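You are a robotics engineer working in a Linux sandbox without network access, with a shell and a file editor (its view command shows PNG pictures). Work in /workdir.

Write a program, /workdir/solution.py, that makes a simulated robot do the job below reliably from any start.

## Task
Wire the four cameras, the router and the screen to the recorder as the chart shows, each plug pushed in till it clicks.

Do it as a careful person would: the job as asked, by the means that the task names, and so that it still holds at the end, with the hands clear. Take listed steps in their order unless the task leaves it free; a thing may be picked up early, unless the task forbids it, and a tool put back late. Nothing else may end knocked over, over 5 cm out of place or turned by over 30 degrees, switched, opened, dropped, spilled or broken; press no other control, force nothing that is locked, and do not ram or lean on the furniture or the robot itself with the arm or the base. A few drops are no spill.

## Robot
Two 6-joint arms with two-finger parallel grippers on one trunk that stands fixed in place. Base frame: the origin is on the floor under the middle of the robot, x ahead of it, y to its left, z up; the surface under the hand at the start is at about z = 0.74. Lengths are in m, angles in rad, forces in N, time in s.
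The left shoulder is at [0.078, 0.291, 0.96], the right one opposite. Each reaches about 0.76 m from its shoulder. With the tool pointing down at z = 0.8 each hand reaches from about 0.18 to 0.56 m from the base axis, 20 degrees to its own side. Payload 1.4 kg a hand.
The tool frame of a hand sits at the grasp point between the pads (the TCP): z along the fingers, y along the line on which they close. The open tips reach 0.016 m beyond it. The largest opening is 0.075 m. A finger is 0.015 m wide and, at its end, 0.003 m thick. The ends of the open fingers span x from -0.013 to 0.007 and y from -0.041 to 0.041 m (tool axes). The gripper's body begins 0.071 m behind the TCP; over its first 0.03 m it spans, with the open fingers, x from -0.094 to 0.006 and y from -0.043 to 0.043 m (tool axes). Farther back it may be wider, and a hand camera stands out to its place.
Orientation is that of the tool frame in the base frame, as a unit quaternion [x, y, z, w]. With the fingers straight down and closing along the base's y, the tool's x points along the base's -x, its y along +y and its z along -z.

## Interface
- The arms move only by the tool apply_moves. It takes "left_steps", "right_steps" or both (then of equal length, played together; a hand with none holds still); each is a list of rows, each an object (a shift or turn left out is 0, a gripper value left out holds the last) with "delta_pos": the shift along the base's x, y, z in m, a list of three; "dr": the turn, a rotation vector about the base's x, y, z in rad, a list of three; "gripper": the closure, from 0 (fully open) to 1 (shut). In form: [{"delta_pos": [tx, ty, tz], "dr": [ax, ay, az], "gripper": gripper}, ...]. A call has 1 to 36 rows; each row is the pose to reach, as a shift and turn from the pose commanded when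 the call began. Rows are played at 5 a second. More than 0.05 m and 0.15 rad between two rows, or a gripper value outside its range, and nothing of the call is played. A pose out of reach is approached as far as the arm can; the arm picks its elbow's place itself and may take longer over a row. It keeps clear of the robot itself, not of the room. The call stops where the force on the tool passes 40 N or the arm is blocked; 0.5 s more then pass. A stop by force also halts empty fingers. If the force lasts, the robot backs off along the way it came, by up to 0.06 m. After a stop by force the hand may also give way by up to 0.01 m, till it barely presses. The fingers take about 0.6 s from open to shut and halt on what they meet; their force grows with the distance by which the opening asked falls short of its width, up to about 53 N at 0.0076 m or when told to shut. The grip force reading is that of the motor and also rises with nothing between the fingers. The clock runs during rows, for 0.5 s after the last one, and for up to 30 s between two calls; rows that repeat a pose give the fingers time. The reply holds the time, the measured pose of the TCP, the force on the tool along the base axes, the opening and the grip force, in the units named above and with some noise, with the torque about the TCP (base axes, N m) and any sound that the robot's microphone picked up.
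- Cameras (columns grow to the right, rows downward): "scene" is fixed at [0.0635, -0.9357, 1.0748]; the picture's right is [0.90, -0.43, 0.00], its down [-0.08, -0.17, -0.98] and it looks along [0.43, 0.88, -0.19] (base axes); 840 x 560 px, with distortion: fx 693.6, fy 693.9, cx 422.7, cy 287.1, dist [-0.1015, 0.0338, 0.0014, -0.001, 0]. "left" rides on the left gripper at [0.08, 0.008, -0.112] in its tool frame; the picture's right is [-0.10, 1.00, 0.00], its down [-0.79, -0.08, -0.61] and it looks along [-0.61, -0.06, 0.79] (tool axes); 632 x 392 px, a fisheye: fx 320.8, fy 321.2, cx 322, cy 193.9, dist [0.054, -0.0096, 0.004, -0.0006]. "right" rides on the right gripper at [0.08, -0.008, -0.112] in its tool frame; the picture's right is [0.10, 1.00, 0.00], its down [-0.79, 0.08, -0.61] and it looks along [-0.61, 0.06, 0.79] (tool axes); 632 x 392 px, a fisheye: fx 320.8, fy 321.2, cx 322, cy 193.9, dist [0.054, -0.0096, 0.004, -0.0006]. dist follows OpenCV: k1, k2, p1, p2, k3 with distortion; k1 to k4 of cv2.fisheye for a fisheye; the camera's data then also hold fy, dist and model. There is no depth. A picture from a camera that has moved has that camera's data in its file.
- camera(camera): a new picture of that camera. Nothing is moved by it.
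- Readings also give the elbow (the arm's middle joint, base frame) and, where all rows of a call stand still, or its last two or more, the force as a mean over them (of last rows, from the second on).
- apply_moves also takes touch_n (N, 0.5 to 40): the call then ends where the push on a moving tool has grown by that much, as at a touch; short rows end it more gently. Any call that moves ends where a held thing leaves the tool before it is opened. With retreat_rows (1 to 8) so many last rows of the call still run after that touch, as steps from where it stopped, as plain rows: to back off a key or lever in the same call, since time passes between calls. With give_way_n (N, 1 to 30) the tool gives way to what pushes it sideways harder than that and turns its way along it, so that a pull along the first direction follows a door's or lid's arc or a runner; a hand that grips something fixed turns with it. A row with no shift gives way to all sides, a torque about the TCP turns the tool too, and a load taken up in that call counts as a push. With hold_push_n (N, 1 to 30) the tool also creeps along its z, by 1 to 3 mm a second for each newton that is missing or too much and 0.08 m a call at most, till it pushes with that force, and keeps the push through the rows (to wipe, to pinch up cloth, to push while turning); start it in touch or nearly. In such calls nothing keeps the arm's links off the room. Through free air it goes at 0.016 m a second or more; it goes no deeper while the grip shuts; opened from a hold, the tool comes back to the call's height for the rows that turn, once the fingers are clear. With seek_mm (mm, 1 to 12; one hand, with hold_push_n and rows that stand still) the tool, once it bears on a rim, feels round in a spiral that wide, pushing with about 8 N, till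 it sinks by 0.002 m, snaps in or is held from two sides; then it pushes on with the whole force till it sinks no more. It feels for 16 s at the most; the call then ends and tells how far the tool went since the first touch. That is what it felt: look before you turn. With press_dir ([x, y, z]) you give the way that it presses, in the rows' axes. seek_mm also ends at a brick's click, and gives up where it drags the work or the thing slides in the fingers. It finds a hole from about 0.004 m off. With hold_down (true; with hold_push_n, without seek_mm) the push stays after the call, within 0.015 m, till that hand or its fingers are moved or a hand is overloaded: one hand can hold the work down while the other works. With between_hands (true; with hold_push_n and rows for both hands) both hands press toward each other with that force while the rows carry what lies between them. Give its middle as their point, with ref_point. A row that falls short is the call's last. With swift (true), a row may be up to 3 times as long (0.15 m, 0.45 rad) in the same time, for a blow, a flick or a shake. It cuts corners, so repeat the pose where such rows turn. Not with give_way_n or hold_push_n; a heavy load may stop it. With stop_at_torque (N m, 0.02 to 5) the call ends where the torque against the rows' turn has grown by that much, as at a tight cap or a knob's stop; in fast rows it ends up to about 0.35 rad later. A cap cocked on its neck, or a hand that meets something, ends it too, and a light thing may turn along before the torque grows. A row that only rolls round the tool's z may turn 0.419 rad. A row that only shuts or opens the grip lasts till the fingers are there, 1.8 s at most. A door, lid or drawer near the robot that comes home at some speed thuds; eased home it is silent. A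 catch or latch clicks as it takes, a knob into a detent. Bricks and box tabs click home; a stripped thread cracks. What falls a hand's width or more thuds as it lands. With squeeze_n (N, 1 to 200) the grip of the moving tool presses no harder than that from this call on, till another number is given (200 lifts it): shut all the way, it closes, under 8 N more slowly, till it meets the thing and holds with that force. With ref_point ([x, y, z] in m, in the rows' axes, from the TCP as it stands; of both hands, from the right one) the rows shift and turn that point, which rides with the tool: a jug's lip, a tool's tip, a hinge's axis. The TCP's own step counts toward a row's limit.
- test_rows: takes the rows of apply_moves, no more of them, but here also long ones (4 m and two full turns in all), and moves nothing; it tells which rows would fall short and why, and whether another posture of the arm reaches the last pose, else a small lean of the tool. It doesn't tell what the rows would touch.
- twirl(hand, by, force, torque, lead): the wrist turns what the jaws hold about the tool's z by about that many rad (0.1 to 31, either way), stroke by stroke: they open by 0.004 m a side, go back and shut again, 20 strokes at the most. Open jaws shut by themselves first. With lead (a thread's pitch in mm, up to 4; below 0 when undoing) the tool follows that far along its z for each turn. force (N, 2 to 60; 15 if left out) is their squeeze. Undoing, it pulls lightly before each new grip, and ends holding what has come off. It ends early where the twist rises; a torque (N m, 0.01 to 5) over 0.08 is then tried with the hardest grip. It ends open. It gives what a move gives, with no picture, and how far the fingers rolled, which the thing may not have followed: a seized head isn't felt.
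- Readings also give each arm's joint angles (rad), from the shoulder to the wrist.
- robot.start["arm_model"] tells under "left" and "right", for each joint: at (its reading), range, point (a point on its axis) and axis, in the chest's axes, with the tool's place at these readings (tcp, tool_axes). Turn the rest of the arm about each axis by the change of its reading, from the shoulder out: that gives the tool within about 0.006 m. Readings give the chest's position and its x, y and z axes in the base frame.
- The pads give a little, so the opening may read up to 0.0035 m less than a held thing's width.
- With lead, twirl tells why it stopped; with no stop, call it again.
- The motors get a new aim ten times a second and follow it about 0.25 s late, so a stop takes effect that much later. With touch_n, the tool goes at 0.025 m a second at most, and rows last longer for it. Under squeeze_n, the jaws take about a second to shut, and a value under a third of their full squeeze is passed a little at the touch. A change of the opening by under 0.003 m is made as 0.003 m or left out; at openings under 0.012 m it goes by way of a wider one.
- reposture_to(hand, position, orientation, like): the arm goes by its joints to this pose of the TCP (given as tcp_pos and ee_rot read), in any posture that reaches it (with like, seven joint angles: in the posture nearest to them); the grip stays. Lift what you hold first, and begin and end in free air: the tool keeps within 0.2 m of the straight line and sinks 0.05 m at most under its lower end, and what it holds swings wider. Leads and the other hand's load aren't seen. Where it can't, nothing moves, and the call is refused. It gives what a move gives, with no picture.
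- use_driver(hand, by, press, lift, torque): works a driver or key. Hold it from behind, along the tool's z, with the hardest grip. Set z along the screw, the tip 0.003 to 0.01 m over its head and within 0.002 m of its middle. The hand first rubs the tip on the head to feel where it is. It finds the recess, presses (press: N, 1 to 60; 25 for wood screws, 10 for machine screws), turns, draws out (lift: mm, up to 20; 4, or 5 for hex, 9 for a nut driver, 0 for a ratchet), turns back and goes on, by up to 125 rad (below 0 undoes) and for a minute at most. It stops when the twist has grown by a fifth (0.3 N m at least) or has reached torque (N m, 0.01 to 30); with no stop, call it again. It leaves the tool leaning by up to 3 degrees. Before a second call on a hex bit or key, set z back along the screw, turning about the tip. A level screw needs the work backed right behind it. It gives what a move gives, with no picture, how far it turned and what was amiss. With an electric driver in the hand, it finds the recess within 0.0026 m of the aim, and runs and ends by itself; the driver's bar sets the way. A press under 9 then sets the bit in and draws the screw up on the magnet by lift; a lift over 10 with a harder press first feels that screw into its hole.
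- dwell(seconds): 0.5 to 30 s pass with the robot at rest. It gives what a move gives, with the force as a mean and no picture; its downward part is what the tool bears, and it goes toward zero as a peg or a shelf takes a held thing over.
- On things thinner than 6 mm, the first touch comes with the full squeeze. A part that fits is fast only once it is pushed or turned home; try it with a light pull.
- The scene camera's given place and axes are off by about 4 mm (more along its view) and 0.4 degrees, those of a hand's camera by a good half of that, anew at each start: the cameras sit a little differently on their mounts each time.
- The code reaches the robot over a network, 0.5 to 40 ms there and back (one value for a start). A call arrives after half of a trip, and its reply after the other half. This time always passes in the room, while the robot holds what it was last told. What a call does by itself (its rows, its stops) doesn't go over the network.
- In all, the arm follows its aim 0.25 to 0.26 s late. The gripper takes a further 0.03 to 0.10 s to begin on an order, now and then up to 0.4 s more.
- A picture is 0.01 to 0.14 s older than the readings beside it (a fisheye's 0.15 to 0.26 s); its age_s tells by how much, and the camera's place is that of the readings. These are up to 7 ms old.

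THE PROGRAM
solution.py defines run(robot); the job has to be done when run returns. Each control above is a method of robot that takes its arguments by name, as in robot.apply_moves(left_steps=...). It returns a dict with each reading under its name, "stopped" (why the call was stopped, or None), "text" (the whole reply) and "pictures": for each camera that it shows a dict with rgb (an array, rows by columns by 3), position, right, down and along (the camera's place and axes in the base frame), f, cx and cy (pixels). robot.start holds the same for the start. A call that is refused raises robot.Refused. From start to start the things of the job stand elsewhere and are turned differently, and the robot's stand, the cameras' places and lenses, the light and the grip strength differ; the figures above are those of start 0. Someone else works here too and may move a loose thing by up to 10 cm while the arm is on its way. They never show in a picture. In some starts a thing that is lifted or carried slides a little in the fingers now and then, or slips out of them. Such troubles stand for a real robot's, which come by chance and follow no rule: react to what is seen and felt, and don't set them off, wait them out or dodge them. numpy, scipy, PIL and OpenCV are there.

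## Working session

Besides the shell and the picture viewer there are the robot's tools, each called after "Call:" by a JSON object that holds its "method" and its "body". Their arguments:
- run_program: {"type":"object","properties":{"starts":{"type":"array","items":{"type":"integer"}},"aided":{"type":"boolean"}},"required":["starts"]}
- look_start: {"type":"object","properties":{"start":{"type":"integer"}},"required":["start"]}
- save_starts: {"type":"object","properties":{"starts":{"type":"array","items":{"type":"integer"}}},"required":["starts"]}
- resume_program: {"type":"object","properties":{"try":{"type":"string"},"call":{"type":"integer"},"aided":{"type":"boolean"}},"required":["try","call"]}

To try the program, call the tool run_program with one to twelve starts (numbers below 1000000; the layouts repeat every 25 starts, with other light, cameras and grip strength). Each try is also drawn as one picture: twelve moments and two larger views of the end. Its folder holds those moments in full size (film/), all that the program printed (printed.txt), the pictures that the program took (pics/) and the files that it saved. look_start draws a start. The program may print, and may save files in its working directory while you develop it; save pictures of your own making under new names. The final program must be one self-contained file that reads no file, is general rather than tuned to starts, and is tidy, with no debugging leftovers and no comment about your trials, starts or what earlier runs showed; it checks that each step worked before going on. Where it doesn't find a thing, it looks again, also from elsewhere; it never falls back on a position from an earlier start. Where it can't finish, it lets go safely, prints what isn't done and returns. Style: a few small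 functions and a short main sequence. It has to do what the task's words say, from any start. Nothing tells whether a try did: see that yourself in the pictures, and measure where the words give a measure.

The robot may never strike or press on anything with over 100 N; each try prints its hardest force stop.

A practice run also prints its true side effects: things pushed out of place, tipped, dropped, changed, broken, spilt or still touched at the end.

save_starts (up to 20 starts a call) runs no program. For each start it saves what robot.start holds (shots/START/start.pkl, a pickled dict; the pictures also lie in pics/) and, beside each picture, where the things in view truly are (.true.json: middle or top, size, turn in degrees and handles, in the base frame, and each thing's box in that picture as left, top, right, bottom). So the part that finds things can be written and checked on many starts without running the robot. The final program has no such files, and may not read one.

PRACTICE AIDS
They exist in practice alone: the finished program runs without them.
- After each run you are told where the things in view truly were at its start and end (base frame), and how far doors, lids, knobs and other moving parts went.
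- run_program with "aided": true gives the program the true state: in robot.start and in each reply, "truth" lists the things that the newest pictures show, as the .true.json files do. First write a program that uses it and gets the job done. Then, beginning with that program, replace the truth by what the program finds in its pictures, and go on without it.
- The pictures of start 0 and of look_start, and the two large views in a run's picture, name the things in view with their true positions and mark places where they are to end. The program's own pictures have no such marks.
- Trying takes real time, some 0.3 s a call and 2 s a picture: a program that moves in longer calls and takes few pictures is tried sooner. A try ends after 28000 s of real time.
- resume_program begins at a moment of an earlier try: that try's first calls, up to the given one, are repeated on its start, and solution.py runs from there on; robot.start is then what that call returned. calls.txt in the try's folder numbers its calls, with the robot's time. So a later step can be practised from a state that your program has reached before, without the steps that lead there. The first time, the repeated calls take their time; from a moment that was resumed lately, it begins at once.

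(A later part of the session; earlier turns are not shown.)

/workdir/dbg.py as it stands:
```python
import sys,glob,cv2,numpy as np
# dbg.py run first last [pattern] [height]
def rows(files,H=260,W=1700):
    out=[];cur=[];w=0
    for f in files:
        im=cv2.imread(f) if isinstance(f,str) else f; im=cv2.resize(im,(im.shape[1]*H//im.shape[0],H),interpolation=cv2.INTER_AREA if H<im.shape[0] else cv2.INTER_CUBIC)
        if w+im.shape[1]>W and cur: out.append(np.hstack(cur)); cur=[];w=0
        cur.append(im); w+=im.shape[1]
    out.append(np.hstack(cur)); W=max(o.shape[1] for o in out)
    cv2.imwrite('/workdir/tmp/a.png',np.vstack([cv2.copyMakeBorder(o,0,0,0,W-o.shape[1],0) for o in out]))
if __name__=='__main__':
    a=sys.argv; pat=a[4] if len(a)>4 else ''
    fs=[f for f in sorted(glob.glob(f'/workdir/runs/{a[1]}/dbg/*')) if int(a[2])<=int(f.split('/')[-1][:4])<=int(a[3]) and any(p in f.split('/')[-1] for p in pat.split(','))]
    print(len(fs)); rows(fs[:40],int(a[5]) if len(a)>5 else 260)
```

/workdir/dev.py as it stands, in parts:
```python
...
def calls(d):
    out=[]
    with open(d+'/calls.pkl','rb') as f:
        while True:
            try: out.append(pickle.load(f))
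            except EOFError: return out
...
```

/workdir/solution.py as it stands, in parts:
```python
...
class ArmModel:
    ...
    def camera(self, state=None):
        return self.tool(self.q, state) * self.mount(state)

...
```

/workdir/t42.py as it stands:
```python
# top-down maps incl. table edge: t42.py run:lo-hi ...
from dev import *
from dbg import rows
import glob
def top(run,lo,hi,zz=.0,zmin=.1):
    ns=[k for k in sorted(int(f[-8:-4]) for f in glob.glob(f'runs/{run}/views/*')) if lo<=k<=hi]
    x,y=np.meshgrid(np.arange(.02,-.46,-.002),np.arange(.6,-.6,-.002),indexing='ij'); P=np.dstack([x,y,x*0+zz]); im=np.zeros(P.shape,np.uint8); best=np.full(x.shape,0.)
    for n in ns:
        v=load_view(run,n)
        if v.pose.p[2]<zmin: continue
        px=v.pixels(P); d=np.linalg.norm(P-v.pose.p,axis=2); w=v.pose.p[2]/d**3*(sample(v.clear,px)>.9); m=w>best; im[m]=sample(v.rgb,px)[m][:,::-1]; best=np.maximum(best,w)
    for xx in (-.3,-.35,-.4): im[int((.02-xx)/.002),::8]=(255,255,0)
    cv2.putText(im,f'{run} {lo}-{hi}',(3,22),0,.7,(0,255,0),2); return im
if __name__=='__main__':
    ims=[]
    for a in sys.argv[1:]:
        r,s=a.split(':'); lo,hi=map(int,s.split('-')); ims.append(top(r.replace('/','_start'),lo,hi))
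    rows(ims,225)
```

Call:
{"method": "run_program", "body": {"starts": [200,201,203,204,205,206,207,209,212,214,217,219]}}

```text
start 200: the program ran to its end; ended at 1023 s after 696 calls; force stops 0; side effects: none; picture: runs/038_start200/film.png
truly, at the start (base frame, m): blue lead middle [0.384, 0.187, 0.744]; blue plug middle [0.29, 0.068, 0.746], turned 152.0 degrees; blue plug middle [0.319, 0.052, 0.747], turned 147.0 degrees; yellow lead middle [0.401, -0.243, 0.743]; yellow plug middle [0.384, -0.092, 0.746], turned 0.0 degrees; yellow plug middle [0.424, -0.094, 0.746], turned -2.0 degrees; green lead middle [0.215, -0.191, 0.73]; green plug middle [0.288, -0.061, 0.747], turned -37.0 degrees; green plug middle [0.319, -0.085, 0.746], turned -38.0 degrees; red lead middle [0.4, 0.15, 0.745]; red plug middle [0.375, 0.003, 0.746], turned 179.0 degrees; red plug middle [0.414, -0.002, 0.746], turned 179.0 degrees; white lead middle [0.503, 0.187, 0.744]; white plug middle [0.455, 0.048, 0.746], turned 163.0 degrees; white plug middle [0.493, 0.036, 0.746], turned 163.0 degrees; black lead middle [0.462, -0.288, 0.744]
truly, at the end (base frame, m): blue lead middle [0.411, 0.119, 0.762]; blue plug middle [0.536, 0.029, 0.785], turned -91.0 degrees; blue plug middle [0.536, 0.249, 0.785], turned -88.0 degrees; yellow lead middle [0.439, 0.154, 0.774]; yellow plug middle [0.536, -0.017, 0.785], turned -91.0 degrees; yellow plug middle [0.536, 0.324, 0.785], turned -88.0 degrees; green lead middle [0.427, -0.243, 0.76]; green plug middle [0.536, -0.063, 0.785], turned -90.0 degrees; green plug middle [0.536, -0.425, 0.785], turned -92.0 degrees; red lead middle [0.402, -0.229, 0.761]; red plug middle [0.536, -0.109, 0.785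], turned 90.0 degrees; red plug middle [0.536, -0.35, 0.785], turned 89.0 degrees; white lead middle [0.401, 0.157, 0.759]; white plug middle [0.536, 0.075, 0.785], turned -92.0 degrees; white plug middle [0.536, 0.162, 0.785], turned -90.0 degrees; black lead middle [0.392, -0.201, 0.759]

start 201: the program ran to its end; ended at 1640 s after 1089 calls; force stops 0; side effects: none; picture: runs/038_start201/film.png
truly, at the start (base frame, m): blue lead middle [0.255, 0.177, 0.743]; blue plug middle [0.262, 0.026, 0.746], turned -170.0 degrees; blue plug middle [0.301, 0.033, 0.746], turned -170.0 degrees; yellow lead middle [0.291, -0.381, 0.743]; yellow plug middle [0.328, -0.235, 0.746], turned -20.0 degrees; yellow plug middle [0.345, -0.244, 0.746], turned -13.0 degrees; green lead middle [0.378, -0.262, 0.748]; green plug middle [0.292, -0.142, 0.746], turned 28.0 degrees; green plug middle [0.327, -0.122, 0.746], turned 30.0 degrees; red lead middle [0.34, 0.11, 0.743]; red plug middle [0.325, -0.04, 0.746], turned -178.0 degrees; red plug middle [0.365, -0.039, 0.746], turned -178.0 degrees; white lead middle [0.446, 0.135, 0.743]; white plug middle [0.429, -0.01, 0.746], turned 172.0 degrees; white plug middle [0.468, -0.016, 0.746], turned 172.0 degrees; black lead middle [0.399, -0.277, 0.743]
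truly, at the end (base frame, m): blue lead middle [0.355, 0.084, 0.757]; blue plug middle [0.486, -0.021, 0.785], turned -91.0 degrees; blue plug middle [0.484, 0.201, 0.785], turned -93.0 degrees; yellow lead middle [0.375, 0.109, 0.777]; yellow plug middle [0.486, 0.274, 0.785], turned -89.0 degrees; yellow plug middle [0.486, -0.067, 0.785], turned 89.0 degrees; green lead middle [0.394, -0.272, 0.769]; green plug middle [0.486, -0.113, 0.785], turned -90.0 degrees; green plug middle [0.486, -0.474, 0.785], turned -92.0 degrees; red lead middle [0.35, -0.272, 0.77]; red plug middle [0.486, -0.4, 0.785], turned -91.0 degrees; red plug middle [0.486, -0.159, 0.785], turned -91.0 degrees; white lead middle [0.424, 0.139, 0.775]; white plug middle [0.486, 0.025, 0.785], turned -92.0 degrees; white plug middle [0.486, 0.111, 0.785], turned -89.0 degrees; black lead middle [0.348, -0.265, 0.756]
blue lead to GATE: a cord holds the plug back
red lead to 4: a cord holds the plug back
red lead to 4: the fingers did not close on the lead alone
red lead to 4: the fingers did not close on the lead alone
red lead to 4: the fingers did not close on the lead alone
red lead to 4: the fingers did not close on the lead alone
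red lead to 4: the fingers did not close on the lead alone
red lead to 4: the fingers did not close on the lead alone

start 203: the program ran to its end; ended at 1092 s after 743 calls; force stops 0; side effects: none; picture: runs/038_start203/film.png
truly, at the start (base frame, m): blue lead middle [0.34, 0.044, 0.743]; blue plug middle [0.285, -0.097, 0.746], turned 166.0 degrees; blue plug middle [0.324, -0.106, 0.746], turned 166.0 degrees; yellow lead middle [0.404, -0.393, 0.743]; yellow plug middle [0.384, -0.244, 0.746], turned 0.0 degrees; yellow plug middle [0.424, -0.244, 0.746], turned 0.0 degrees; green lead middle [0.305, -0.455, 0.743]; green plug middle [0.296, -0.305, 0.746], turned -4.0 degrees; green plug middle [0.336, -0.308, 0.746], turned -4.0 degrees; red lead middle [0.408, 0.02, 0.744]; red plug middle [0.369, -0.125, 0.746], turned 173.0 degrees; red plug middle [0.409, -0.132, 0.746], turned 174.0 degrees; white lead middle [0.457, 0.052, 0.744]; white plug middle [0.484, -0.094, 0.746], turned -165.0 degrees; white plug middle [0.514, -0.089, 0.746], turned -165.0 degrees; black lead middle [0.5, -0.463, 0.743]
truly, at the end (base frame, m): blue lead middle [0.404, -0.027, 0.762]; blue plug middle [0.536, -0.121, 0.785], turned -90.0 degrees; blue plug middle [0.536, 0.099, 0.785], turned -89.0 degrees; yellow lead middle [0.44, 0.005, 0.77]; yellow plug middle [0.536, -0.167, 0.785], turned -90.0 degrees; yellow plug middle [0.536, 0.174, 0.785], turned -89.0 degrees; green lead middle [0.43, -0.392, 0.762]; green plug middle [0.536, -0.214, 0.785], turned -89.0 degrees; green plug middle [0.536, -0.575, 0.785], turned -92.0 degrees; red lead middle [0.416, -0.376, 0.768]; red plug middle [0.536, -0.5, 0.785], turned 89.0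 degrees; red plug middle [0.536, -0.259, 0.785], turned 90.0 degrees; white lead middle [0.391, -0.033, 0.757]; white plug middle [0.536, -0.076, 0.785], turned -89.0 degrees; white plug middle [0.536, 0.012, 0.785], turned -90.0 degrees; black lead middle [0.393, -0.333, 0.757]

start 204: the program ran to its end; ended at 1119 s after 759 calls; force stops 0; side effects: none; picture: runs/038_start204/film.png
truly, at the start (base frame, m): blue lead middle [0.346, 0.153, 0.744]; blue plug middle [0.254, 0.035, 0.746], turned 155.0 degrees; blue plug middle [0.281, 0.017, 0.747], turned 147.0 degrees; yellow lead middle [0.371, -0.301, 0.743]; yellow plug middle [0.332, -0.157, 0.746], turned 6.0 degrees; yellow plug middle [0.373, -0.149, 0.746], turned 3.0 degrees; green lead middle [0.302, -0.29, 0.743]; green plug middle [0.245, -0.147, 0.746], turned 19.0 degrees; green plug middle [0.282, -0.144, 0.746], turned 15.0 degrees; red lead middle [0.356, 0.112, 0.745]; red plug middle [0.334, -0.036, 0.746], turned -180.0 degrees; red plug middle [0.374, -0.039, 0.746], turned 178.0 degrees; white lead middle [0.461, 0.129, 0.744]; white plug middle [0.423, -0.011, 0.746], turned 163.0 degrees; white plug middle [0.461, -0.023, 0.746], turned 163.0 degrees; black lead middle [0.446, -0.371, 0.743]
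truly, at the end (base frame, m): blue lead middle [0.368, 0.064, 0.763]; blue plug middle [0.486, -0.021, 0.785], turned -90.0 degrees; blue plug middle [0.486, 0.199, 0.785], turned -88.0 degrees; yellow lead middle [0.393, 0.106, 0.773]; yellow plug middle [0.486, -0.067, 0.785], turned -91.0 degrees; yellow plug middle [0.486, 0.274, 0.785], turned -88.0 degrees; green lead middle [0.377, -0.294, 0.762]; green plug middle [0.486, -0.113, 0.785], turned -89.0 degrees; green plug middle [0.486, -0.475, 0.785], turned -92.0 degrees; red lead middle [0.35, -0.274, 0.766]; red plug middle [0.486, -0.4, 0.785], turned -91.0 degrees; red plug middle [0.486, -0.159, 0.785], turned -90.0 degrees; white lead middle [0.349, 0.078, 0.76]; white plug middle [0.486, 0.025, 0.785], turned -91.0 degrees; white plug middle [0.486, 0.112, 0.785], turned -90.0 degrees; black lead middle [0.341, -0.248, 0.756]

start 205: the program ran to its end; ended at 1699 s after 1149 calls; force stops 0; side effects: none; picture: runs/038_start205/film.png
truly, at the start (base frame, m): blue lead middle [0.355, 0.103, 0.743]; blue plug middle [0.273, -0.024, 0.746], turned 155.0 degrees; blue plug middle [0.309, -0.041, 0.746], turned 155.0 degrees; yellow lead middle [0.404, -0.293, 0.743]; yellow plug middle [0.384, -0.144, 0.746], turned 0.0 degrees; yellow plug middle [0.424, -0.144, 0.746], turned 0.0 degrees; green lead middle [0.347, -0.366, 0.743]; green plug middle [0.288, -0.227, 0.746], turned 16.0 degrees; green plug middle [0.326, -0.216, 0.746], turned 16.0 degrees; red lead middle [0.496, 0.203, 0.743]; red plug middle [0.477, 0.053, 0.746], turned -180.0 degrees; red plug middle [0.517, 0.054, 0.746], turned -180.0 degrees; white lead middle [0.512, 0.109, 0.745]; white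 plug middle [0.467, -0.027, 0.746], turned 157.0 degrees; white plug middle [0.504, -0.043, 0.746], turned 157.0 degrees; black lead middle [0.488, -0.324, 0.743]
truly, at the end (base frame, m): blue lead middle [0.399, 0.086, 0.761]; blue plug middle [0.536, -0.021, 0.785], turned -91.0 degrees; blue plug middle [0.536, 0.199, 0.785], turned -89.0 degrees; yellow lead middle [0.421, 0.1, 0.772]; yellow plug middle [0.536, -0.067, 0.785], turned 89.0 degrees; yellow plug middle [0.536, 0.274, 0.785], turned 91.0 degrees; green lead middle [0.45, -0.285, 0.771]; green plug middle [0.536, -0.113, 0.785], turned 90.0 degrees; green plug middle [0.536, -0.475, 0.785], turned 88.0 degrees; red lead middle [0.423, -0.242, 0.764]; red plug middle [0.536, -0.4, 0.785], turned -91.0 degrees; red plug middle [0.536, -0.159, 0.785], turned -91.0 degrees; white lead middle [0.393, 0.046, 0.76]; white plug middle [0.536, 0.025, 0.785], turned -90.0 degrees; white plug middle [0.536, 0.111, 0.785], turned -89.0 degrees; black lead middle [0.392, -0.244, 0.755]
green lead to 3: the fingers did not close on the lead alone
green lead to 3: the fingers did not close on the lead alone
green lead to 3: the fingers did not close on the lead alone
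green lead to 3: the fingers did not close on the lead alone

start 206: the program ran to its end; ended at 5083 s after 3566 calls; force stops 0; side effects: dc yellow lead a on the floor; dc yellow lead b on the floor; picture: runs/038_start206/film.png
truly, at the start (base frame, m): blue lead middle [0.287, 0.057, 0.743]; blue plug middle [0.293, -0.094, 0.746], turned -170.0 degrees; blue plug middle [0.333, -0.087, 0.746], turned -170.0 degrees; yellow lead middle [0.404, -0.393, 0.743]; yellow plug middle [0.384, -0.244, 0.746], turned 0.0 degrees; yellow plug middle [0.424, -0.244, 0.746], turned 0.0 degrees; green lead middle [0.288, -0.384, 0.743]; green plug middle [0.272, -0.234, 0.746], turned -2.0 degrees; green plug middle [0.312, -0.235, 0.746], turned -2.0 degrees; red lead middle [0.377, -0.017, 0.743]; red plug middle [0.338, -0.162, 0.746], turned 172.0 degrees; red plug middle [0.378, -0.168, 0.746], turned 172.0 degrees; white lead middle [0.492, 0.022, 0.743]; white plug middle [0.445, -0.117, 0.746], turned 160.0 degrees; white plug middle [0.483, -0.131, 0.746], turned 160.0 degrees; black lead middle [0.504, -0.398, 0.743]
truly, at the end (base frame, m): blue lead middle [0.399, -0.013, 0.763]; blue plug middle [0.536, -0.121, 0.785], turned -90.0 degrees; blue plug middle [0.536, 0.099, 0.785], turned -89.0 degrees; yellow lead middle [0.056, -0.417, 0.017]; yellow plug middle [0.118, -0.254, 0.008], turned -131.0 degrees; yellow plug middle [0.208, -0.503, 0.008], turned -88.0 degrees; green lead middle [0.426, -0.394, 0.762]; green plug middle [0.536, -0.213, 0.785], turned -90.0 degrees; green plug middle [0.536, -0.575, 0.785], turned -91.0 degrees; red lead middle [0.4, -0.377, 0.76]; red plug middle [0.536, -0.5, 0.785], turned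 -90.0 degrees; red plug middle [0.536, -0.259, 0.785], turned -90.0 degrees; white lead middle [0.392, -0.046, 0.76]; white plug middle [0.536, -0.075, 0.785], turned -91.0 degrees; white plug middle [0.536, 0.011, 0.785], turned -89.0 degrees; black lead middle [0.442, -0.409, 0.761]
 to YARD: the lead is not in sight
yellow lead to YARD: the lead is not in sight
yellow lead to 2: the lead is not in sight
yellow lead to 2: the lead is not in sight
yellow lead to 2: the lead is not in sight
yellow lead to 2: the lead is not in sight
yellow lead to 2: the lead is not in sight
yellow lead to 2: the lead is not in sight
yellow lead to 2: the lead is not in sight
yellow lead to YARD: the lead is not in sight
yellow lead to YARD: the lead is not in sight
yellow lead to YARD: the lead is not in sight
yellow lead to YARD: the lead is not in sight
yellow lead to YARD: the lead is not in sight
yellow lead to YARD: the lead is not in sight
yellow lead to YARD: the lead is not in sight
yellow lead to 2: the lead is not in sight
yellow lead to 2: the lead is not in sight
yellow lead to 2: the lead is not in sight
yellow lead to 2: the lead is not in sight
yellow lead to 2: the lead is not in sight
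yellow lead to 2: the lead is not in sight
yellow lead to 2: the lead is not in sight
yellow lead to YARD: the lead is not in sight
yellow lead to YARD: the lead is not in sight
yellow lead to YARD: the lead is not in sight
yellow lead to YARD: the lead is not in sight
yellow lead to YARD: the lead is not in sight
yellow lead to YARD: the lead is not in sight
yellow lead to YARD: the lead is not in sight
yellow lead to 2: the lead is not in sight
yellow lead to 2: the lead is not in sight
yellow lead to 2: the lead is not in sight
yellow lead to 2: the lead is not in sight
yellow lead to 2: the lead is not in sight
yellow lead to 2: the lead is not in sight
yellow lead to 2: the lead is not in sight
yellow lead to YARD: the lead is not in sight
yellow lead to YARD: the lead is not in sight
yellow lead to YARD: the lead is not in sight
yellow lead to YARD: the lead is not in sight
yellow lead to YARD: the lead is not in sight
yellow lead to YARD: the lead is not in sight
yellow lead to YARD: the lead is not in sight
yellow lead to 2: the lead is not in sight
yellow lead to 2: the lead is not in sight
yellow lead to 2: the lead is not in sight
yellow lead to 2: the lead is not in sight
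yellow lead to 2: the lead is not in sight
yellow lead to 2: the lead is not in sight
yellow lead to 2: the lead is not in sight
yellow lead to YARD: the lead is not in sight
yellow lead to YARD: the lead is not in sight
yellow lead to YARD: the lead is not in sight
yellow lead to YARD: the lead is not in sight
not done: no plug is home in 2
not done: no plug is home in YARD

start 207: the program ran to its end; ended at 1114 s after 762 calls; force stops 1, the hardest at 40 N; side effects: none; picture: runs/038_start207/film.png
truly, at the start (base frame, m): blue lead middle [0.332, 0.253, 0.744]; blue plug middle [0.327, 0.102, 0.746], turned -174.0 degrees; blue plug middle [0.367, 0.106, 0.746], turned -175.0 degrees; yellow lead middle [0.393, -0.218, 0.743]; yellow plug middle [0.385, -0.067, 0.746], turned 0.0 degrees; yellow plug middle [0.425, -0.072, 0.746], turned -5.0 degrees; green lead middle [0.319, -0.292, 0.743]; green plug middle [0.283, -0.145, 0.746], turned 6.0 degrees; green plug middle [0.323, -0.141, 0.746], turned 6.0 degrees; red lead middle [0.363, 0.154, 0.743]; red plug middle [0.349, 0.004, 0.746], turned -178.0 degrees; red plug middle [0.389, 0.005, 0.746], turned -178.0 degrees; white lead middle [0.48, 0.171, 0.743]; white plug middle [0.462, 0.021, 0.746], turned -179.0 degrees; white plug middle [0.502, 0.021, 0.746], turned -179.0 degrees; black lead middle [0.465, -0.247, 0.743]
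truly, at the end (base frame, m): blue lead middle [0.402, 0.127, 0.76]; blue plug middle [0.536, 0.029, 0.785], turned -90.0 degrees; blue plug middle [0.536, 0.249, 0.785], turned -89.0 degrees; yellow lead middle [0.44, 0.155, 0.768]; yellow plug middle [0.536, -0.017, 0.785], turned -91.0 degrees; yellow plug middle [0.536, 0.324, 0.785], turned -88.0 degrees; green lead middle [0.425, -0.244, 0.764]; green plug middle [0.536, -0.064, 0.785], turned -89.0 degrees; green plug middle [0.536, -0.425, 0.785], turned -92.0 degrees; red lead middle [0.4, -0.229, 0.763]; red plug middle [0.536, -0.35, 0.785], turned -91.0 degrees; red plug middle [0.536, -0.109, 0.785], turned -90.0 degrees; white lead middle [0.396, 0.087, 0.76]; white plug middle [0.536, 0.075, 0.785], turned -91.0 degrees; white plug middle [0.536, 0.162, 0.785], turned -90.0 degrees; black lead middle [0.391, -0.201, 0.756]
yellow lead to 2: the plug sticks in the socket

start 209: the program ran to its end; ended at 1033 s after 721 calls; force stops 0; side effects: none; picture: runs/038_start209/film.png
truly, at the start (base frame, m): blue lead middle [0.356, 0.192, 0.743]; blue plug middle [0.304, 0.05, 0.746], turned 167.0 degrees; blue plug middle [0.343, 0.042, 0.746], turned 167.0 degrees; yellow lead middle [0.4, -0.244, 0.743]; yellow plug middle [0.384, -0.093, 0.746], turned 1.0 degrees; yellow plug middle [0.424, -0.097, 0.746], turned -2.0 degrees; green lead middle [0.279, -0.3, 0.743]; green plug middle [0.306, -0.151, 0.746], turned -18.0 degrees; green plug middle [0.344, -0.164, 0.746], turned -18.0 degrees; red lead middle [0.417, 0.163, 0.743]; red plug middle [0.384, 0.016, 0.746], turned 175.0 degrees; red plug middle [0.424, 0.012, 0.746], turned 175.0 degrees; white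 lead middle [0.503, 0.137, 0.743]; white plug middle [0.472, -0.006, 0.746], turned 166.0 degrees; white plug middle [0.511, -0.015, 0.746], turned 166.0 degrees; black lead middle [0.467, -0.244, 0.743]
truly, at the end (base frame, m): blue lead middle [0.399, 0.141, 0.761]; blue plug middle [0.536, 0.029, 0.785], turned -91.0 degrees; blue plug middle [0.536, 0.25, 0.785], turned -89.0 degrees; yellow lead middle [0.437, 0.15, 0.772]; yellow plug middle [0.536, -0.018, 0.785], turned -89.0 degrees; yellow plug middle [0.536, 0.324, 0.785], turned -88.0 degrees; green lead middle [0.426, -0.244, 0.765]; green plug middle [0.536, -0.063, 0.785], turned -90.0 degrees; green plug middle [0.536, -0.425, 0.785], turned -91.0 degrees; red lead middle [0.402, -0.229, 0.766]; red plug middle [0.536, -0.109, 0.785], turned 90.0 degrees; red plug middle [0.536, -0.35, 0.785], turned 89.0 degrees; white lead middle [0.394, 0.101, 0.76]; white plug middle [0.536, 0.075, 0.785], turned -90.0 degrees; white plug middle [0.536, 0.161, 0.785], turned -88.0 degrees; black lead middle [0.391, -0.195, 0.757]

start 212: the program ran to its end; ended at 2788 s after 1843 calls; force stops 0; side effects: none; picture: runs/038_start212/film.png
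truly, at the start (base frame, m): blue lead middle [0.366, 0.29, 0.744]; blue plug middle [0.27, 0.171, 0.746], turned 147.0 degrees; blue plug middle [0.301, 0.157, 0.746], turned 149.0 degrees; yellow lead middle [0.354, -0.193, 0.743]; yellow plug middle [0.334, -0.044, 0.746], turned 0.0 degrees; yellow plug middle [0.374, -0.044, 0.746], turned 0.0 degrees; green lead middle [0.221, -0.25, 0.743]; green plug middle [0.239, -0.101, 0.746], turned -14.0 degrees; green plug middle [0.278, -0.11, 0.746], turned -14.0 degrees; red lead middle [0.407, 0.186, 0.745]; red plug middle [0.326, 0.063, 0.746], turned 161.0 degrees; red plug middle [0.373, 0.034, 0.746], turned 161.0 degrees; white lead middle [0.431, 0.222, 0.745]; white plug middle [0.417, 0.073, 0.747], turned -173.0 degrees; white plug middle [0.459, 0.072, 0.746], turned 180.0 degrees; black lead middle [0.438, -0.168, 0.743]
truly, at the end (base frame, m): blue lead middle [0.364, 0.184, 0.759]; blue plug middle [0.486, 0.079, 0.785], turned -91.0 degrees; blue plug middle [0.486, 0.299, 0.785], turned -88.0 degrees; yellow lead middle [0.409, 0.203, 0.773]; yellow plug middle [0.486, 0.033, 0.785], turned 89.0 degrees; yellow plug middle [0.486, 0.374, 0.785], turned 92.0 degrees; green lead middle [0.376, -0.192, 0.761]; green plug middle [0.486, -0.013, 0.785], turned -89.0 degrees; green plug middle [0.486, -0.374, 0.785], turned -92.0 degrees; red lead middle [0.394, -0.15, 0.77]; red plug middle [0.486, -0.299, 0.785], turned -92.0 degrees; red plug middle [0.486, -0.059, 0.785], turned -90.0 degrees; white lead middle [0.344, 0.161, 0.759]; white plug middle [0.486, 0.125, 0.785], turned -91.0 degrees; white plug middle [0.486, 0.211, 0.785], turned -88.0 degrees; black lead middle [0.348, -0.157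, 0.757]
yellow lead to YARD: the fingers did not close on the lead alone
red lead to JETTY: the fingers did not close on the lead alone
red lead to 4: the fingers did not close on the lead alone
red lead to 4: the fingers did not close on the lead alone
red lead to 4: the fingers did not close on the lead alone
red lead to 4: the fingers did not close on the lead alone
red lead to 4: the fingers did not close on the lead alone
red lead to 4: a cord holds the plug back
red lead to 4: the fingers did not close on the lead alone
red lead to 4: the fingers did not close on the lead alone
red lead to 4: the fingers did not close on the lead alone
red lead to 4: the fingers did not close on the lead alone
red lead to 4: no hand can get at the plug

start 214: the program ran to its end; ended at 976 s after 671 calls; force stops 1, the hardest at 40 N; side effects: none; picture: runs/038_start214/film.png
truly, at the start (base frame, m): blue lead middle [0.3, 0.118, 0.743]; blue plug middle [0.304, -0.033, 0.746], turned -171.0 degrees; blue plug middle [0.344, -0.027, 0.746], turned -171.0 degrees; yellow lead middle [0.404, -0.293, 0.743]; yellow plug middle [0.384, -0.144, 0.746], turned 0.0 degrees; yellow plug middle [0.424, -0.144, 0.746], turned 0.0 degrees; green lead middle [0.239, -0.28, 0.741]; green plug middle [0.266, -0.131, 0.746], turned -18.0 degrees; green plug middle [0.304, -0.144, 0.746], turned -18.0 degrees; red lead middle [0.416, 0.14, 0.744]; red plug middle [0.383, -0.011, 0.746], turned 174.0 degrees; red plug middle [0.423, -0.007, 0.746], turned -179.0 degrees; white lead middle [0.471, 0.198, 0.744]; white plug middle [0.468, 0.047, 0.746], turned -176.0 degrees; white plug middle [0.507, 0.052, 0.746], turned -172.0 degrees; black lead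 middle [0.485, -0.338, 0.743]
truly, at the end (base frame, m): blue lead middle [0.399, 0.084, 0.761]; blue plug middle [0.536, -0.021, 0.785], turned -90.0 degrees; blue plug middle [0.536, 0.199, 0.785], turned -88.0 degrees; yellow lead middle [0.431, 0.103, 0.772]; yellow plug middle [0.536, -0.067, 0.785], turned -91.0 degrees; yellow plug middle [0.536, 0.274, 0.785], turned -88.0 degrees; green lead middle [0.426, -0.294, 0.763]; green plug middle [0.536, -0.114, 0.785], turned -89.0 degrees; green plug middle [0.536, -0.475, 0.785], turned -92.0 degrees; red lead middle [0.401, -0.28, 0.762]; red plug middle [0.536, -0.4, 0.785], turned -92.0 degrees; red plug middle [0.536, -0.159, 0.785], turned -90.0 degrees; white lead middle [0.39, 0.069, 0.758]; white plug middle [0.536, 0.024, 0.785], turned -89.0 degrees; white plug middle [0.535, 0.112, 0.785], turned -90.0 degrees; black lead middle [0.393, -0.233, 0.757]

start 217: the program ran to its end; ended at 1810 s after 1151 calls; force stops 1, the hardest at 40 N; side effects: none; picture: runs/038_start217/film.png
truly, at the start (base frame, m): blue lead middle [0.326, 0.126, 0.744]; blue plug middle [0.264, -0.018, 0.746], turned 156.0 degrees; blue plug middle [0.288, -0.011, 0.746], turned 155.0 degrees; yellow lead middle [0.354, -0.325, 0.743]; yellow plug middle [0.334, -0.176, 0.746], turned 0.0 degrees; yellow plug middle [0.374, -0.176, 0.746], turned 0.0 degrees; green lead middle [0.276, -0.332, 0.743]; green plug middle [0.255, -0.183, 0.746], turned 0.0 degrees; green plug middle [0.295, -0.183, 0.746], turned 0.0 degrees; red lead middle [0.356, 0.142, 0.745]; red plug middle [0.345, -0.011, 0.746], turned 177.0 degrees; red plug middle [0.38, -0.003, 0.746], turned 178.0 degrees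; white lead middle [0.44, 0.135, 0.743]; white plug middle [0.424, -0.011, 0.746], turned 174.0 degrees; white plug middle [0.464, -0.015, 0.746], turned 174.0 degrees; black lead middle [0.447, -0.355, 0.743]
truly, at the end (base frame, m): blue lead middle [0.408, 0.016, 0.77]; blue plug middle [0.485, -0.021, 0.785], turned -90.0 degrees; blue plug middle [0.485, 0.199, 0.785], turned -87.0 degrees; yellow lead middle [0.386, 0.095, 0.772]; yellow plug middle [0.486, -0.068, 0.785], turned -89.0 degrees; yellow plug middle [0.486, 0.275, 0.785], turned -90.0 degrees; green lead middle [0.38, -0.296, 0.757]; green plug middle [0.486, -0.114, 0.785], turned -88.0 degrees; green plug middle [0.486, -0.475, 0.785], turned -92.0 degrees; red lead middle [0.414, -0.214, 0.77]; red plug middle [0.486, -0.4, 0.785], turned 88.0 degrees; red plug middle [0.486, -0.159, 0.785], turned -90.0 degrees; white lead middle [0.35, 0.038, 0.764]; white plug middle [0.486, 0.024, 0.785], turned -89.0 degrees; white plug middle [0.486, 0.111, 0.785], turned -89.0 degrees; black lead middle [0.341, -0.249, 0.756]
red lead to JETTY: a cord holds the plug back
red lead to JETTY: a cord holds the plug back
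red lead to JETTY: a cord holds the plug back
red lead to JETTY: the hand is caught
red lead to JETTY: a cord holds the plug back
red lead to JETTY: the plug is not where it was seen
red lead to JETTY: a cord holds the plug down
red lead to JETTY: the plug is not where it was seen
red lead to JETTY: the fingers did not close on the lead alone
red lead to 4: a cord holds the plug back
red lead to 4: the plug is not where it was seen
red lead to 4: a cord holds the plug back
red lead to 4: the fingers did not close on the lead alone
red lead to 4: the hand is caught
red lead to 4: the plug is not where it was seen
red lead to 4: the plug is not where it was seen
red lead to 4: the fingers did not close on the lead alone

start 219: the program ran to its end; ended at 1163 s after 809 calls; force stops 0; side effects: none; picture: runs/038_start219/film.png
truly, at the start (base frame, m): blue lead middle [0.329, 0.114, 0.743]; blue plug middle [0.311, -0.035, 0.746], turned 179.0 degrees; blue plug middle [0.341, -0.036, 0.746], turned -179.0 degrees; yellow lead middle [0.417, -0.422, 0.743]; yellow plug middle [0.375, -0.277, 0.746], turned 9.0 degrees; yellow plug middle [0.415, -0.271, 0.746], turned 9.0 degrees; green lead middle [0.294, -0.31, 0.743]; green plug middle [0.312, -0.161, 0.746], turned -15.0 degrees; green plug middle [0.35, -0.171, 0.746], turned -15.0 degrees; red lead middle [0.384, 0.123, 0.744]; red plug middle [0.395, -0.028, 0.746], turned -168.0 degrees; red plug middle [0.433, -0.018, 0.746], turned -165.0 degrees; white lead middle [0.482, 0.112, 0.743]; white plug middle [0.479, -0.039, 0.746], turned -174.0 degrees; white plug middle [0.519, -0.034, 0.746], turned -174.0 degrees; black lead middle [0.47, -0.317, 0.743]
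truly, at the end (base frame, m): blue lead middle [0.4, 0.037, 0.758]; blue plug middle [0.536, -0.071, 0.785], turned -90.0 degrees; blue plug middle [0.536, 0.149, 0.785], turned -88.0 degrees; yellow lead middle [0.444, 0.054, 0.77]; yellow plug middle [0.536, -0.117, 0.785], turned -92.0 degrees; yellow plug middle [0.536, 0.224, 0.785], turned -89.0 degrees; green lead middle [0.426, -0.345, 0.763]; green plug middle [0.536, -0.164, 0.785], turned -89.0 degrees; green plug middle [0.536, -0.525, 0.785], turned -91.0 degrees; red lead middle [0.4, -0.328, 0.761]; red plug middle [0.536, -0.45, 0.785], turned -90.0 degrees; red plug middle [0.536, -0.209, 0.785], turned -90.0 degrees; white lead middle [0.39, 0.012, 0.761]; white plug middle [0.536, -0.025, 0.785], turned -90.0 degrees; white plug middle [0.536, 0.062, 0.785], turned -89.0 degrees; black lead middle [0.392, -0.292, 0.757]
```

```bash
cd /workdir; uniq -c runs/038_start206/printed.txt | head -20; ls runs/038_start206/pics | wc -l; ls runs/038_start206/pics | head -8; cat t49.py; cat seat.py; ls runs/038_start206/
```

```text
      5 yellow lead to YARD: its plugs are not in sight
      7 yellow lead to YARD: the lead is not in sight
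      7 yellow lead to 2: the lead is not in sight
      7 yellow lead to YARD: the lead is not in sight
      7 yellow lead to 2: the lead is not in sight
      7 yellow lead to YARD: the lead is not in sight
      7 yellow lead to 2: the lead is not in sight
      7 yellow lead to YARD: the lead is not in sight
      7 yellow lead to 2: the lead is not in sight
      7 yellow lead to YARD: the lead is not in sight
      7 yellow lead to 2: the lead is not in sight
      7 yellow lead to YARD: the lead is not in sight
      7 yellow lead to 2: the lead is not in sight
      4 yellow lead to YARD: the lead is not in sight
      1 not done: no plug is home in 2
      1 not done: no plug is home in YARD
3066
000_left.json
000_left.png
000_right.json
000_right.png
000_scene.json
000_scene.png
005_left.json
005_left.png
# t49.py item...: 036/166:1-20 (map), 036/166@435 (dbg scene nearest), 036/166#425 (hand view)
from t42 import *
ims=[]
for a in sys.argv[1:]:
    if ':' in a: r,s=a.split(':'); lo,hi=map(int,s.split('-')); ims.append(top(r.replace('/','_start'),lo,hi))
    elif '@' in a:
        r,s=a.split('@'); fs=glob.glob(f"runs/{r.replace('/','_start')}/dbg/*scene*"); ims.append(min(fs,key=lambda f:abs(int(f.split('/')[-1][:4])-int(s))))
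    else:
        r,s=a.split('#'); run=r.replace('/','_start'); ns=sorted(int(f[-8:-4]) for f in glob.glob(f'runs/{run}/views/*')); n=max(k for k in ns if k<=int(s))
        v=load_view(run,n); im=overlay(v,[]); cv2.putText(im,f'{r} {n} {v.side[0]}',(3,24),0,.9,(0,255,0),2); ims.append(im)
rows(ims,int(os.environ.get('H',300)))
# seat.py run: standoff (mm) of every plug from the last 8 hand pictures; montage of the black plugs
from dev import *
from dbg import rows
import glob,json
from PIL import Image
def mount(side):
    s=1 if side=='left' else -1
    R=np.array([[-.1*s,1,0],[-.79,-.08*s,-.61],[-.61,-.06*s,.79]]).T
    return Pose((.08,.008*s,-.112),turn(turn_vector(R)))
def placed(f,tool):
    p=json.load(open(f[:-4]+'.json')); p['rgb']=np.array(Image.open(f).convert('RGB')); m=mount(f.split('_')[-1][:-4])
    v=View(p,tool*m,m,.075); E=v.pose; step=np.zeros(6); prior=np.diag(np.array([.008]*3+[.03]*3)**-2.)
    for reach,grain,noise in (((19,19),1,1),((10,10),.5,.5),((2,2),.25,.15)):
        P,px=match_marks(v,reach,grain)
        if len(P)<2: return v
        step,_=robust_fit(lambda s:(v.pixels(P,E.nudged(s))-px).ravel()/noise,step,prior); v.pose=E.nudged(step)
    v.marks=P; return v
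ims=[]
for d in sorted(d for a in sys.argv[2:] or [''] for d in glob.glob(f'runs/{sys.argv[1]}_*{a}')):
    F=sorted(glob.glob(d+'/pics/*.png'),key=lambda f:int(os.path.basename(f).split('_')[0]))
    Y=np.array([json.load(open(f[:-4]+'.json'))['position'][1] for f in F])
    k=max([k for k in range(len(F)-7) if all(abs(np.diff(Y[k:k+8])+.11)<.04)] or [len(F)-8]); F=F[k:k+8]
    V=[placed(f,tool_pose((-.13,y,.13),0,.5)) for f,y in zip(F,(.39,.28,.17,.06,-.06,-.17,-.28,-.39))]
    out=[]
    for c in CHART:
        for so in CHART[c]:
            j=Job(c,so); home=j.plug_at(j.shape.nose); near=[v for v in V if len(v.marks)>3 and abs(v.pose.p[1]-home.p[1])<.2]
            if not near: out.append(so+' ?'); continue
            p,fo=fit_plug(near,c,home,(.003,.0005,.0005,.02,.02,.02),(3,2,2)); out.append(f'{so[:3]} {1000*(home.p[0]-p.p[0]):.1f}'+(f'({fo:.2f})' if fo<.4 else ''))
    print(d[-3:],' '.join(out))
    v=V[5]; c=v.pixels(np.array([-.015,-.16,.045])).astype(int); im=np.pad(v.rgb,((200,200),(200,200),(0,0)))[c[1]+130:c[1]+270,c[0]+60:c[0]+340][::-1,::-1,::-1]
    im=cv2.resize((255*(im/255.)**.6).astype(np.uint8),None,fx=1.5,fy=1.5,interpolation=cv2.INTER_CUBIC); cv2.putText(im,d[-3:],(3,16),0,.6,(0,255,0),2); ims.append(im)
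rows(ims,210)
calls.txt
film
film.png
pics
printed.txt
solution.py
```

View /workdir/runs/038_start206/film.png

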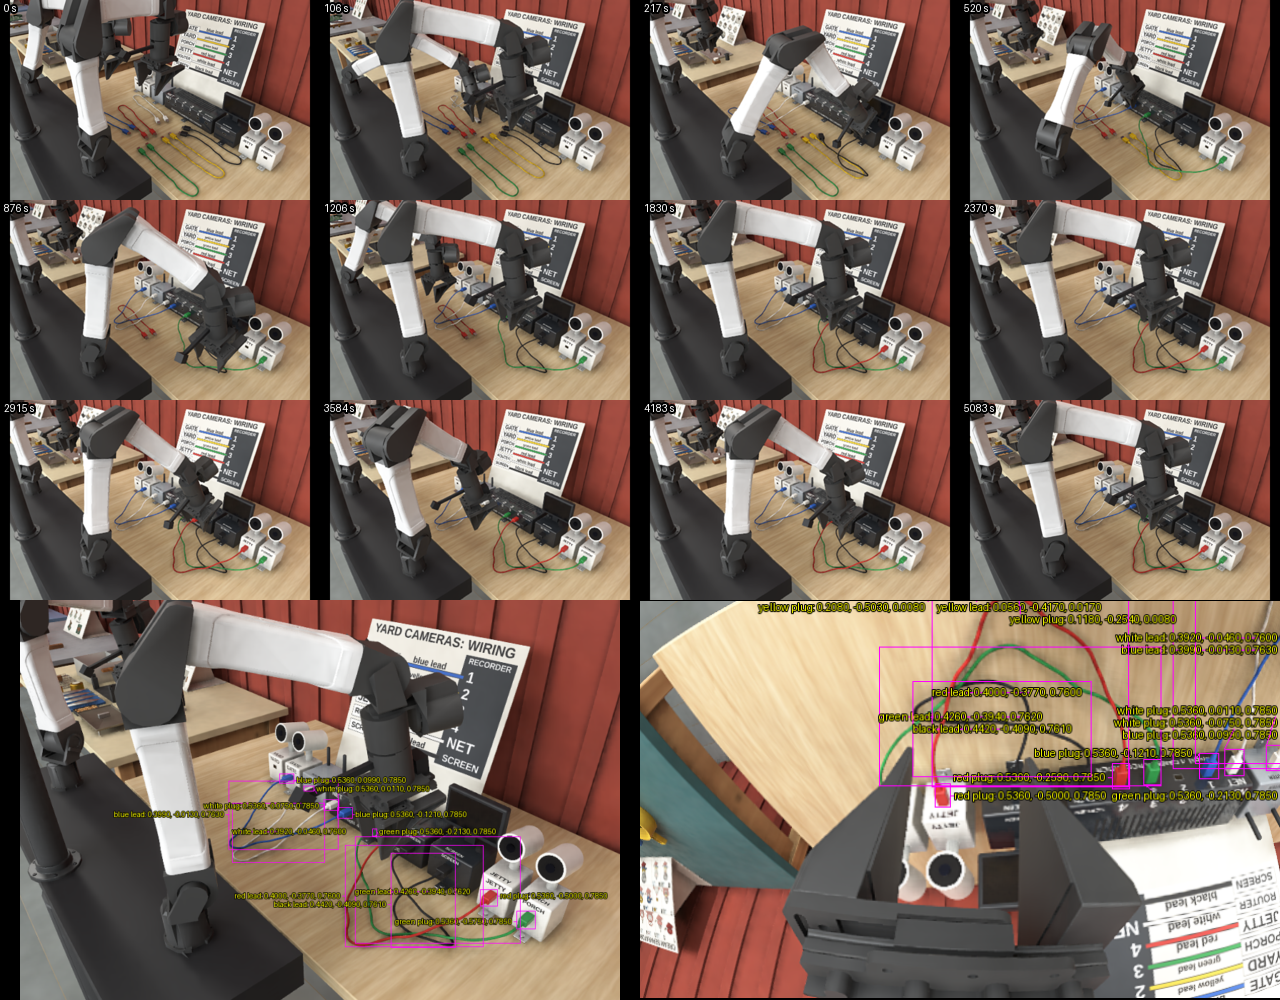

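```bash
cd /workdir && cat > pv.py <<'E'
# pv.py 038/206 t0 t1 [step] : hand pictures of a self-contained run between two times
from dev import *
from dbg import rows
import glob,json
d='runs/'+sys.argv[1].replace('/','_start'); t0,t1=map(float,sys.argv[2:4]); step=int(sys.argv[4]) if len(sys.argv)>4 else 1
C=[l.split() for l in open(d+'/calls.txt') if l[0].isdigit()]
T=[float(c[1]) for c in C if c[3]=='camera']
F=sorted(glob.glob(d+'/pics/*.png'),key=lambda f:int(os.path.basename(f).split('_')[0]))[3:]
print(len(T),len(F))
ims=[]
for t,f in [(t,f) for t,f in zip(T,F) if t0<=t<=t1][::step]:
    im=cv2.imread(f)[::-1,::-1].copy(); p=json.load(open(f[:-4]+'.json'))['position']
    cv2.putText(im,f'{t:.0f} {os.path.basename(f)[:-4]} {p[0]:.2f} {p[1]:.2f} {p[2]:.2f}',(3,24),0,.9,(0,255,0),2); ims.append(im)
rows(ims,int(os.environ.get('H',230)))
E
python3 pv.py 038/206 520 660
```

```text
1530 1530
```

View /workdir/tmp/a.png

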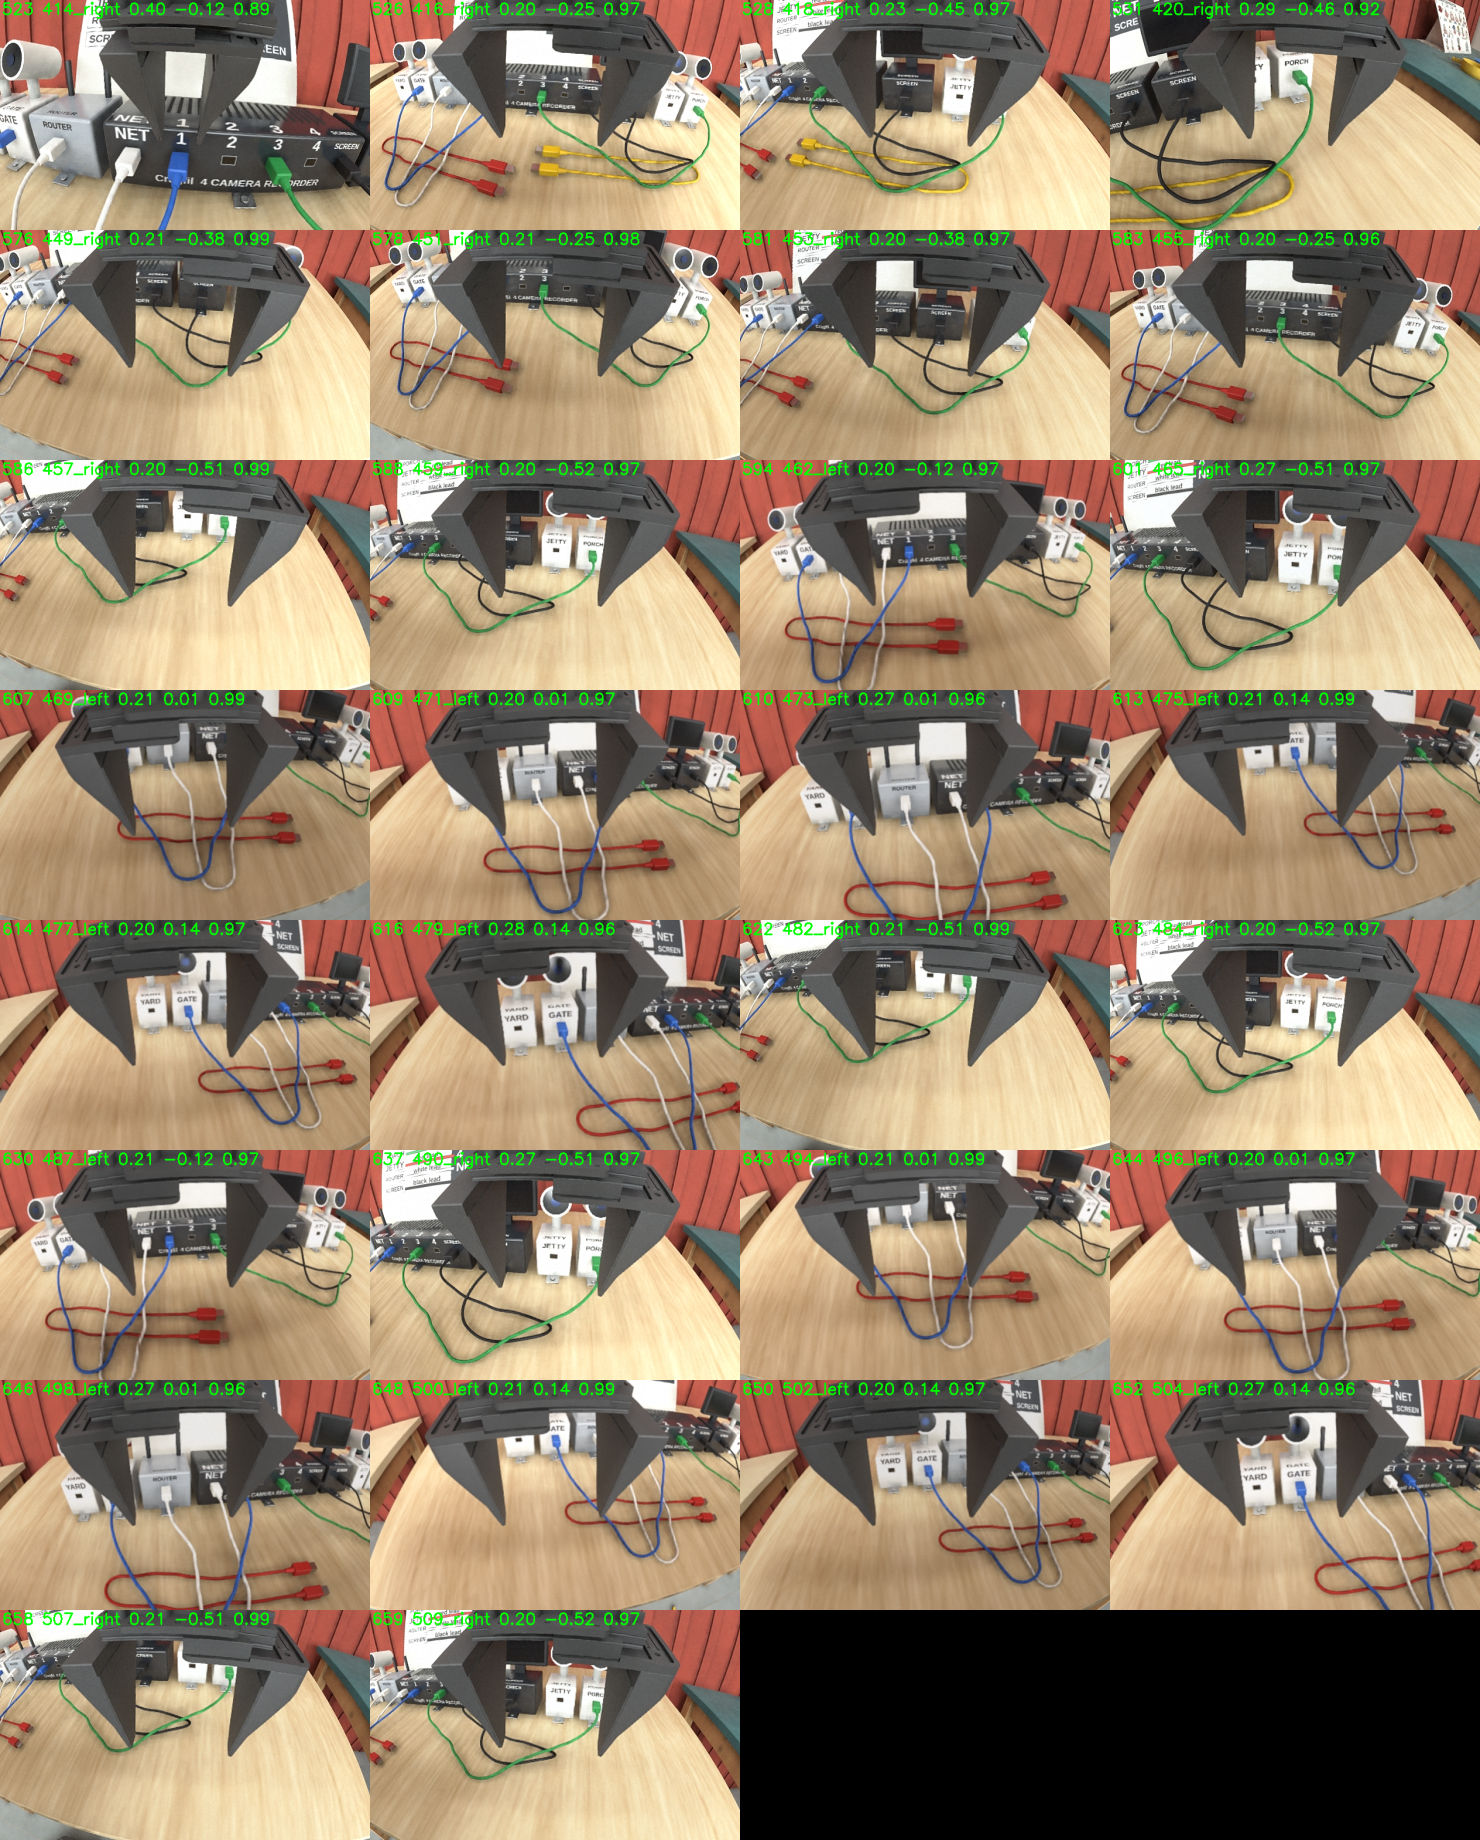

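```bash
cd /workdir && sed -n 408,450p runs/038_start206/calls.txt | awk '{printf "%s:%s:%s  ", $1,$2,substr($4,1,3)}'; echo; cat > peek.py <<'E'
import cv2
def run(robot):
    print({k:v for k,v in robot.start.items() if k not in('pictures','text','arm_model')}, list(robot.start))
    for c in ('scene','right','left'):
        cv2.imwrite(f'peek_{c}.png',robot.camera(camera=c)['pictures'][c]['rgb'][:,:,::-1])
E
cp peek.py solution.py
```

```text
408:583.0:app  409:583.0:cam  410:585.9:app  411:585.9:cam  412:587.5:app  413:587.5:cam  414:589.8:app  415:594.1:app  416:594.1:cam  417:598.8:app  418:601.0:app  419:601.0:cam  420:603.2:app  421:607.0:app  422:607.0:cam  423:608.6:app  424:608.6:cam  425:610.4:app  426:610.4:cam  427:612.7:app  428:612.7:cam  429:614.3:app  430:614.3:cam  431:616.2:app  432:616.2:cam  433:619.6:app  434:621.7:app  435:621.7:cam  436:623.3:app  437:623.3:cam  438:625.6:app  439:629.9:app  440:629.9:cam  441:634.6:app  442:636.8:app  443:636.8:cam  444:639.1:app  445:642.8:app  446:642.8:cam  447:644.4:app  448:644.4:cam  449:646.2:app  450:646.2:cam  
```

```bash
cd /workdir && sed -n 362,402p runs/038_start206/calls.txt | awk '{printf "%s:%s:%s  ", $1,$2,substr($4,1,3)}'; echo; ls runs/038_start206/film; cat runs/038_start206/pics/420_right.json | head -c 900
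```

```text
362:515.4:app  363:515.4:cam  364:516.8:app  365:516.8:cam  366:518.3:app  367:519.9:app  368:521.0:app  369:522.7:app  370:522.7:cam  371:525.8:app  372:525.8:cam  373:528.4:app  374:528.4:cam  375:530.9:app  376:530.9:cam  377:533.0:app  378:535.4:app  379:536.7:app  380:538.1:app  381:539.4:app  382:540.7:app  383:542.0:app  384:543.3:app  385:544.7:app  386:546.0:app  387:547.3:app  388:548.6:app  389:550.0:app  390:551.3:app  391:552.6:app  392:554.8:app  393:556.9:app  394:559.0:app  395:561.0:app  396:562.7:app  397:564.4:app  398:566.1:app  399:567.8:app  400:569.2:app  401:570.9:app  402:576.5:app  
00_0s.png
01_106s.png
02_217s.png
03_520s.png
04_876s.png
05_1206s.png
06_1830s.png
07_2370s.png
08_2915s.png
09_3584s.png
10_4183s.png
11_5083s.png
{"position": [0.2862, -0.4601, 0.9195], "right": [0.3863, 0.9207, -0.0542], "down": [0.5781, -0.196, 0.7921], "along": [0.7187, -0.3372, -0.6081], "f": 320.8, "cx": 322.0, "cy": 193.9, "fy": 321.2, "dist": [0.054, -0.0096, 0.004, -0.0006], "model": "fisheye", "age_s": 0.181}
```

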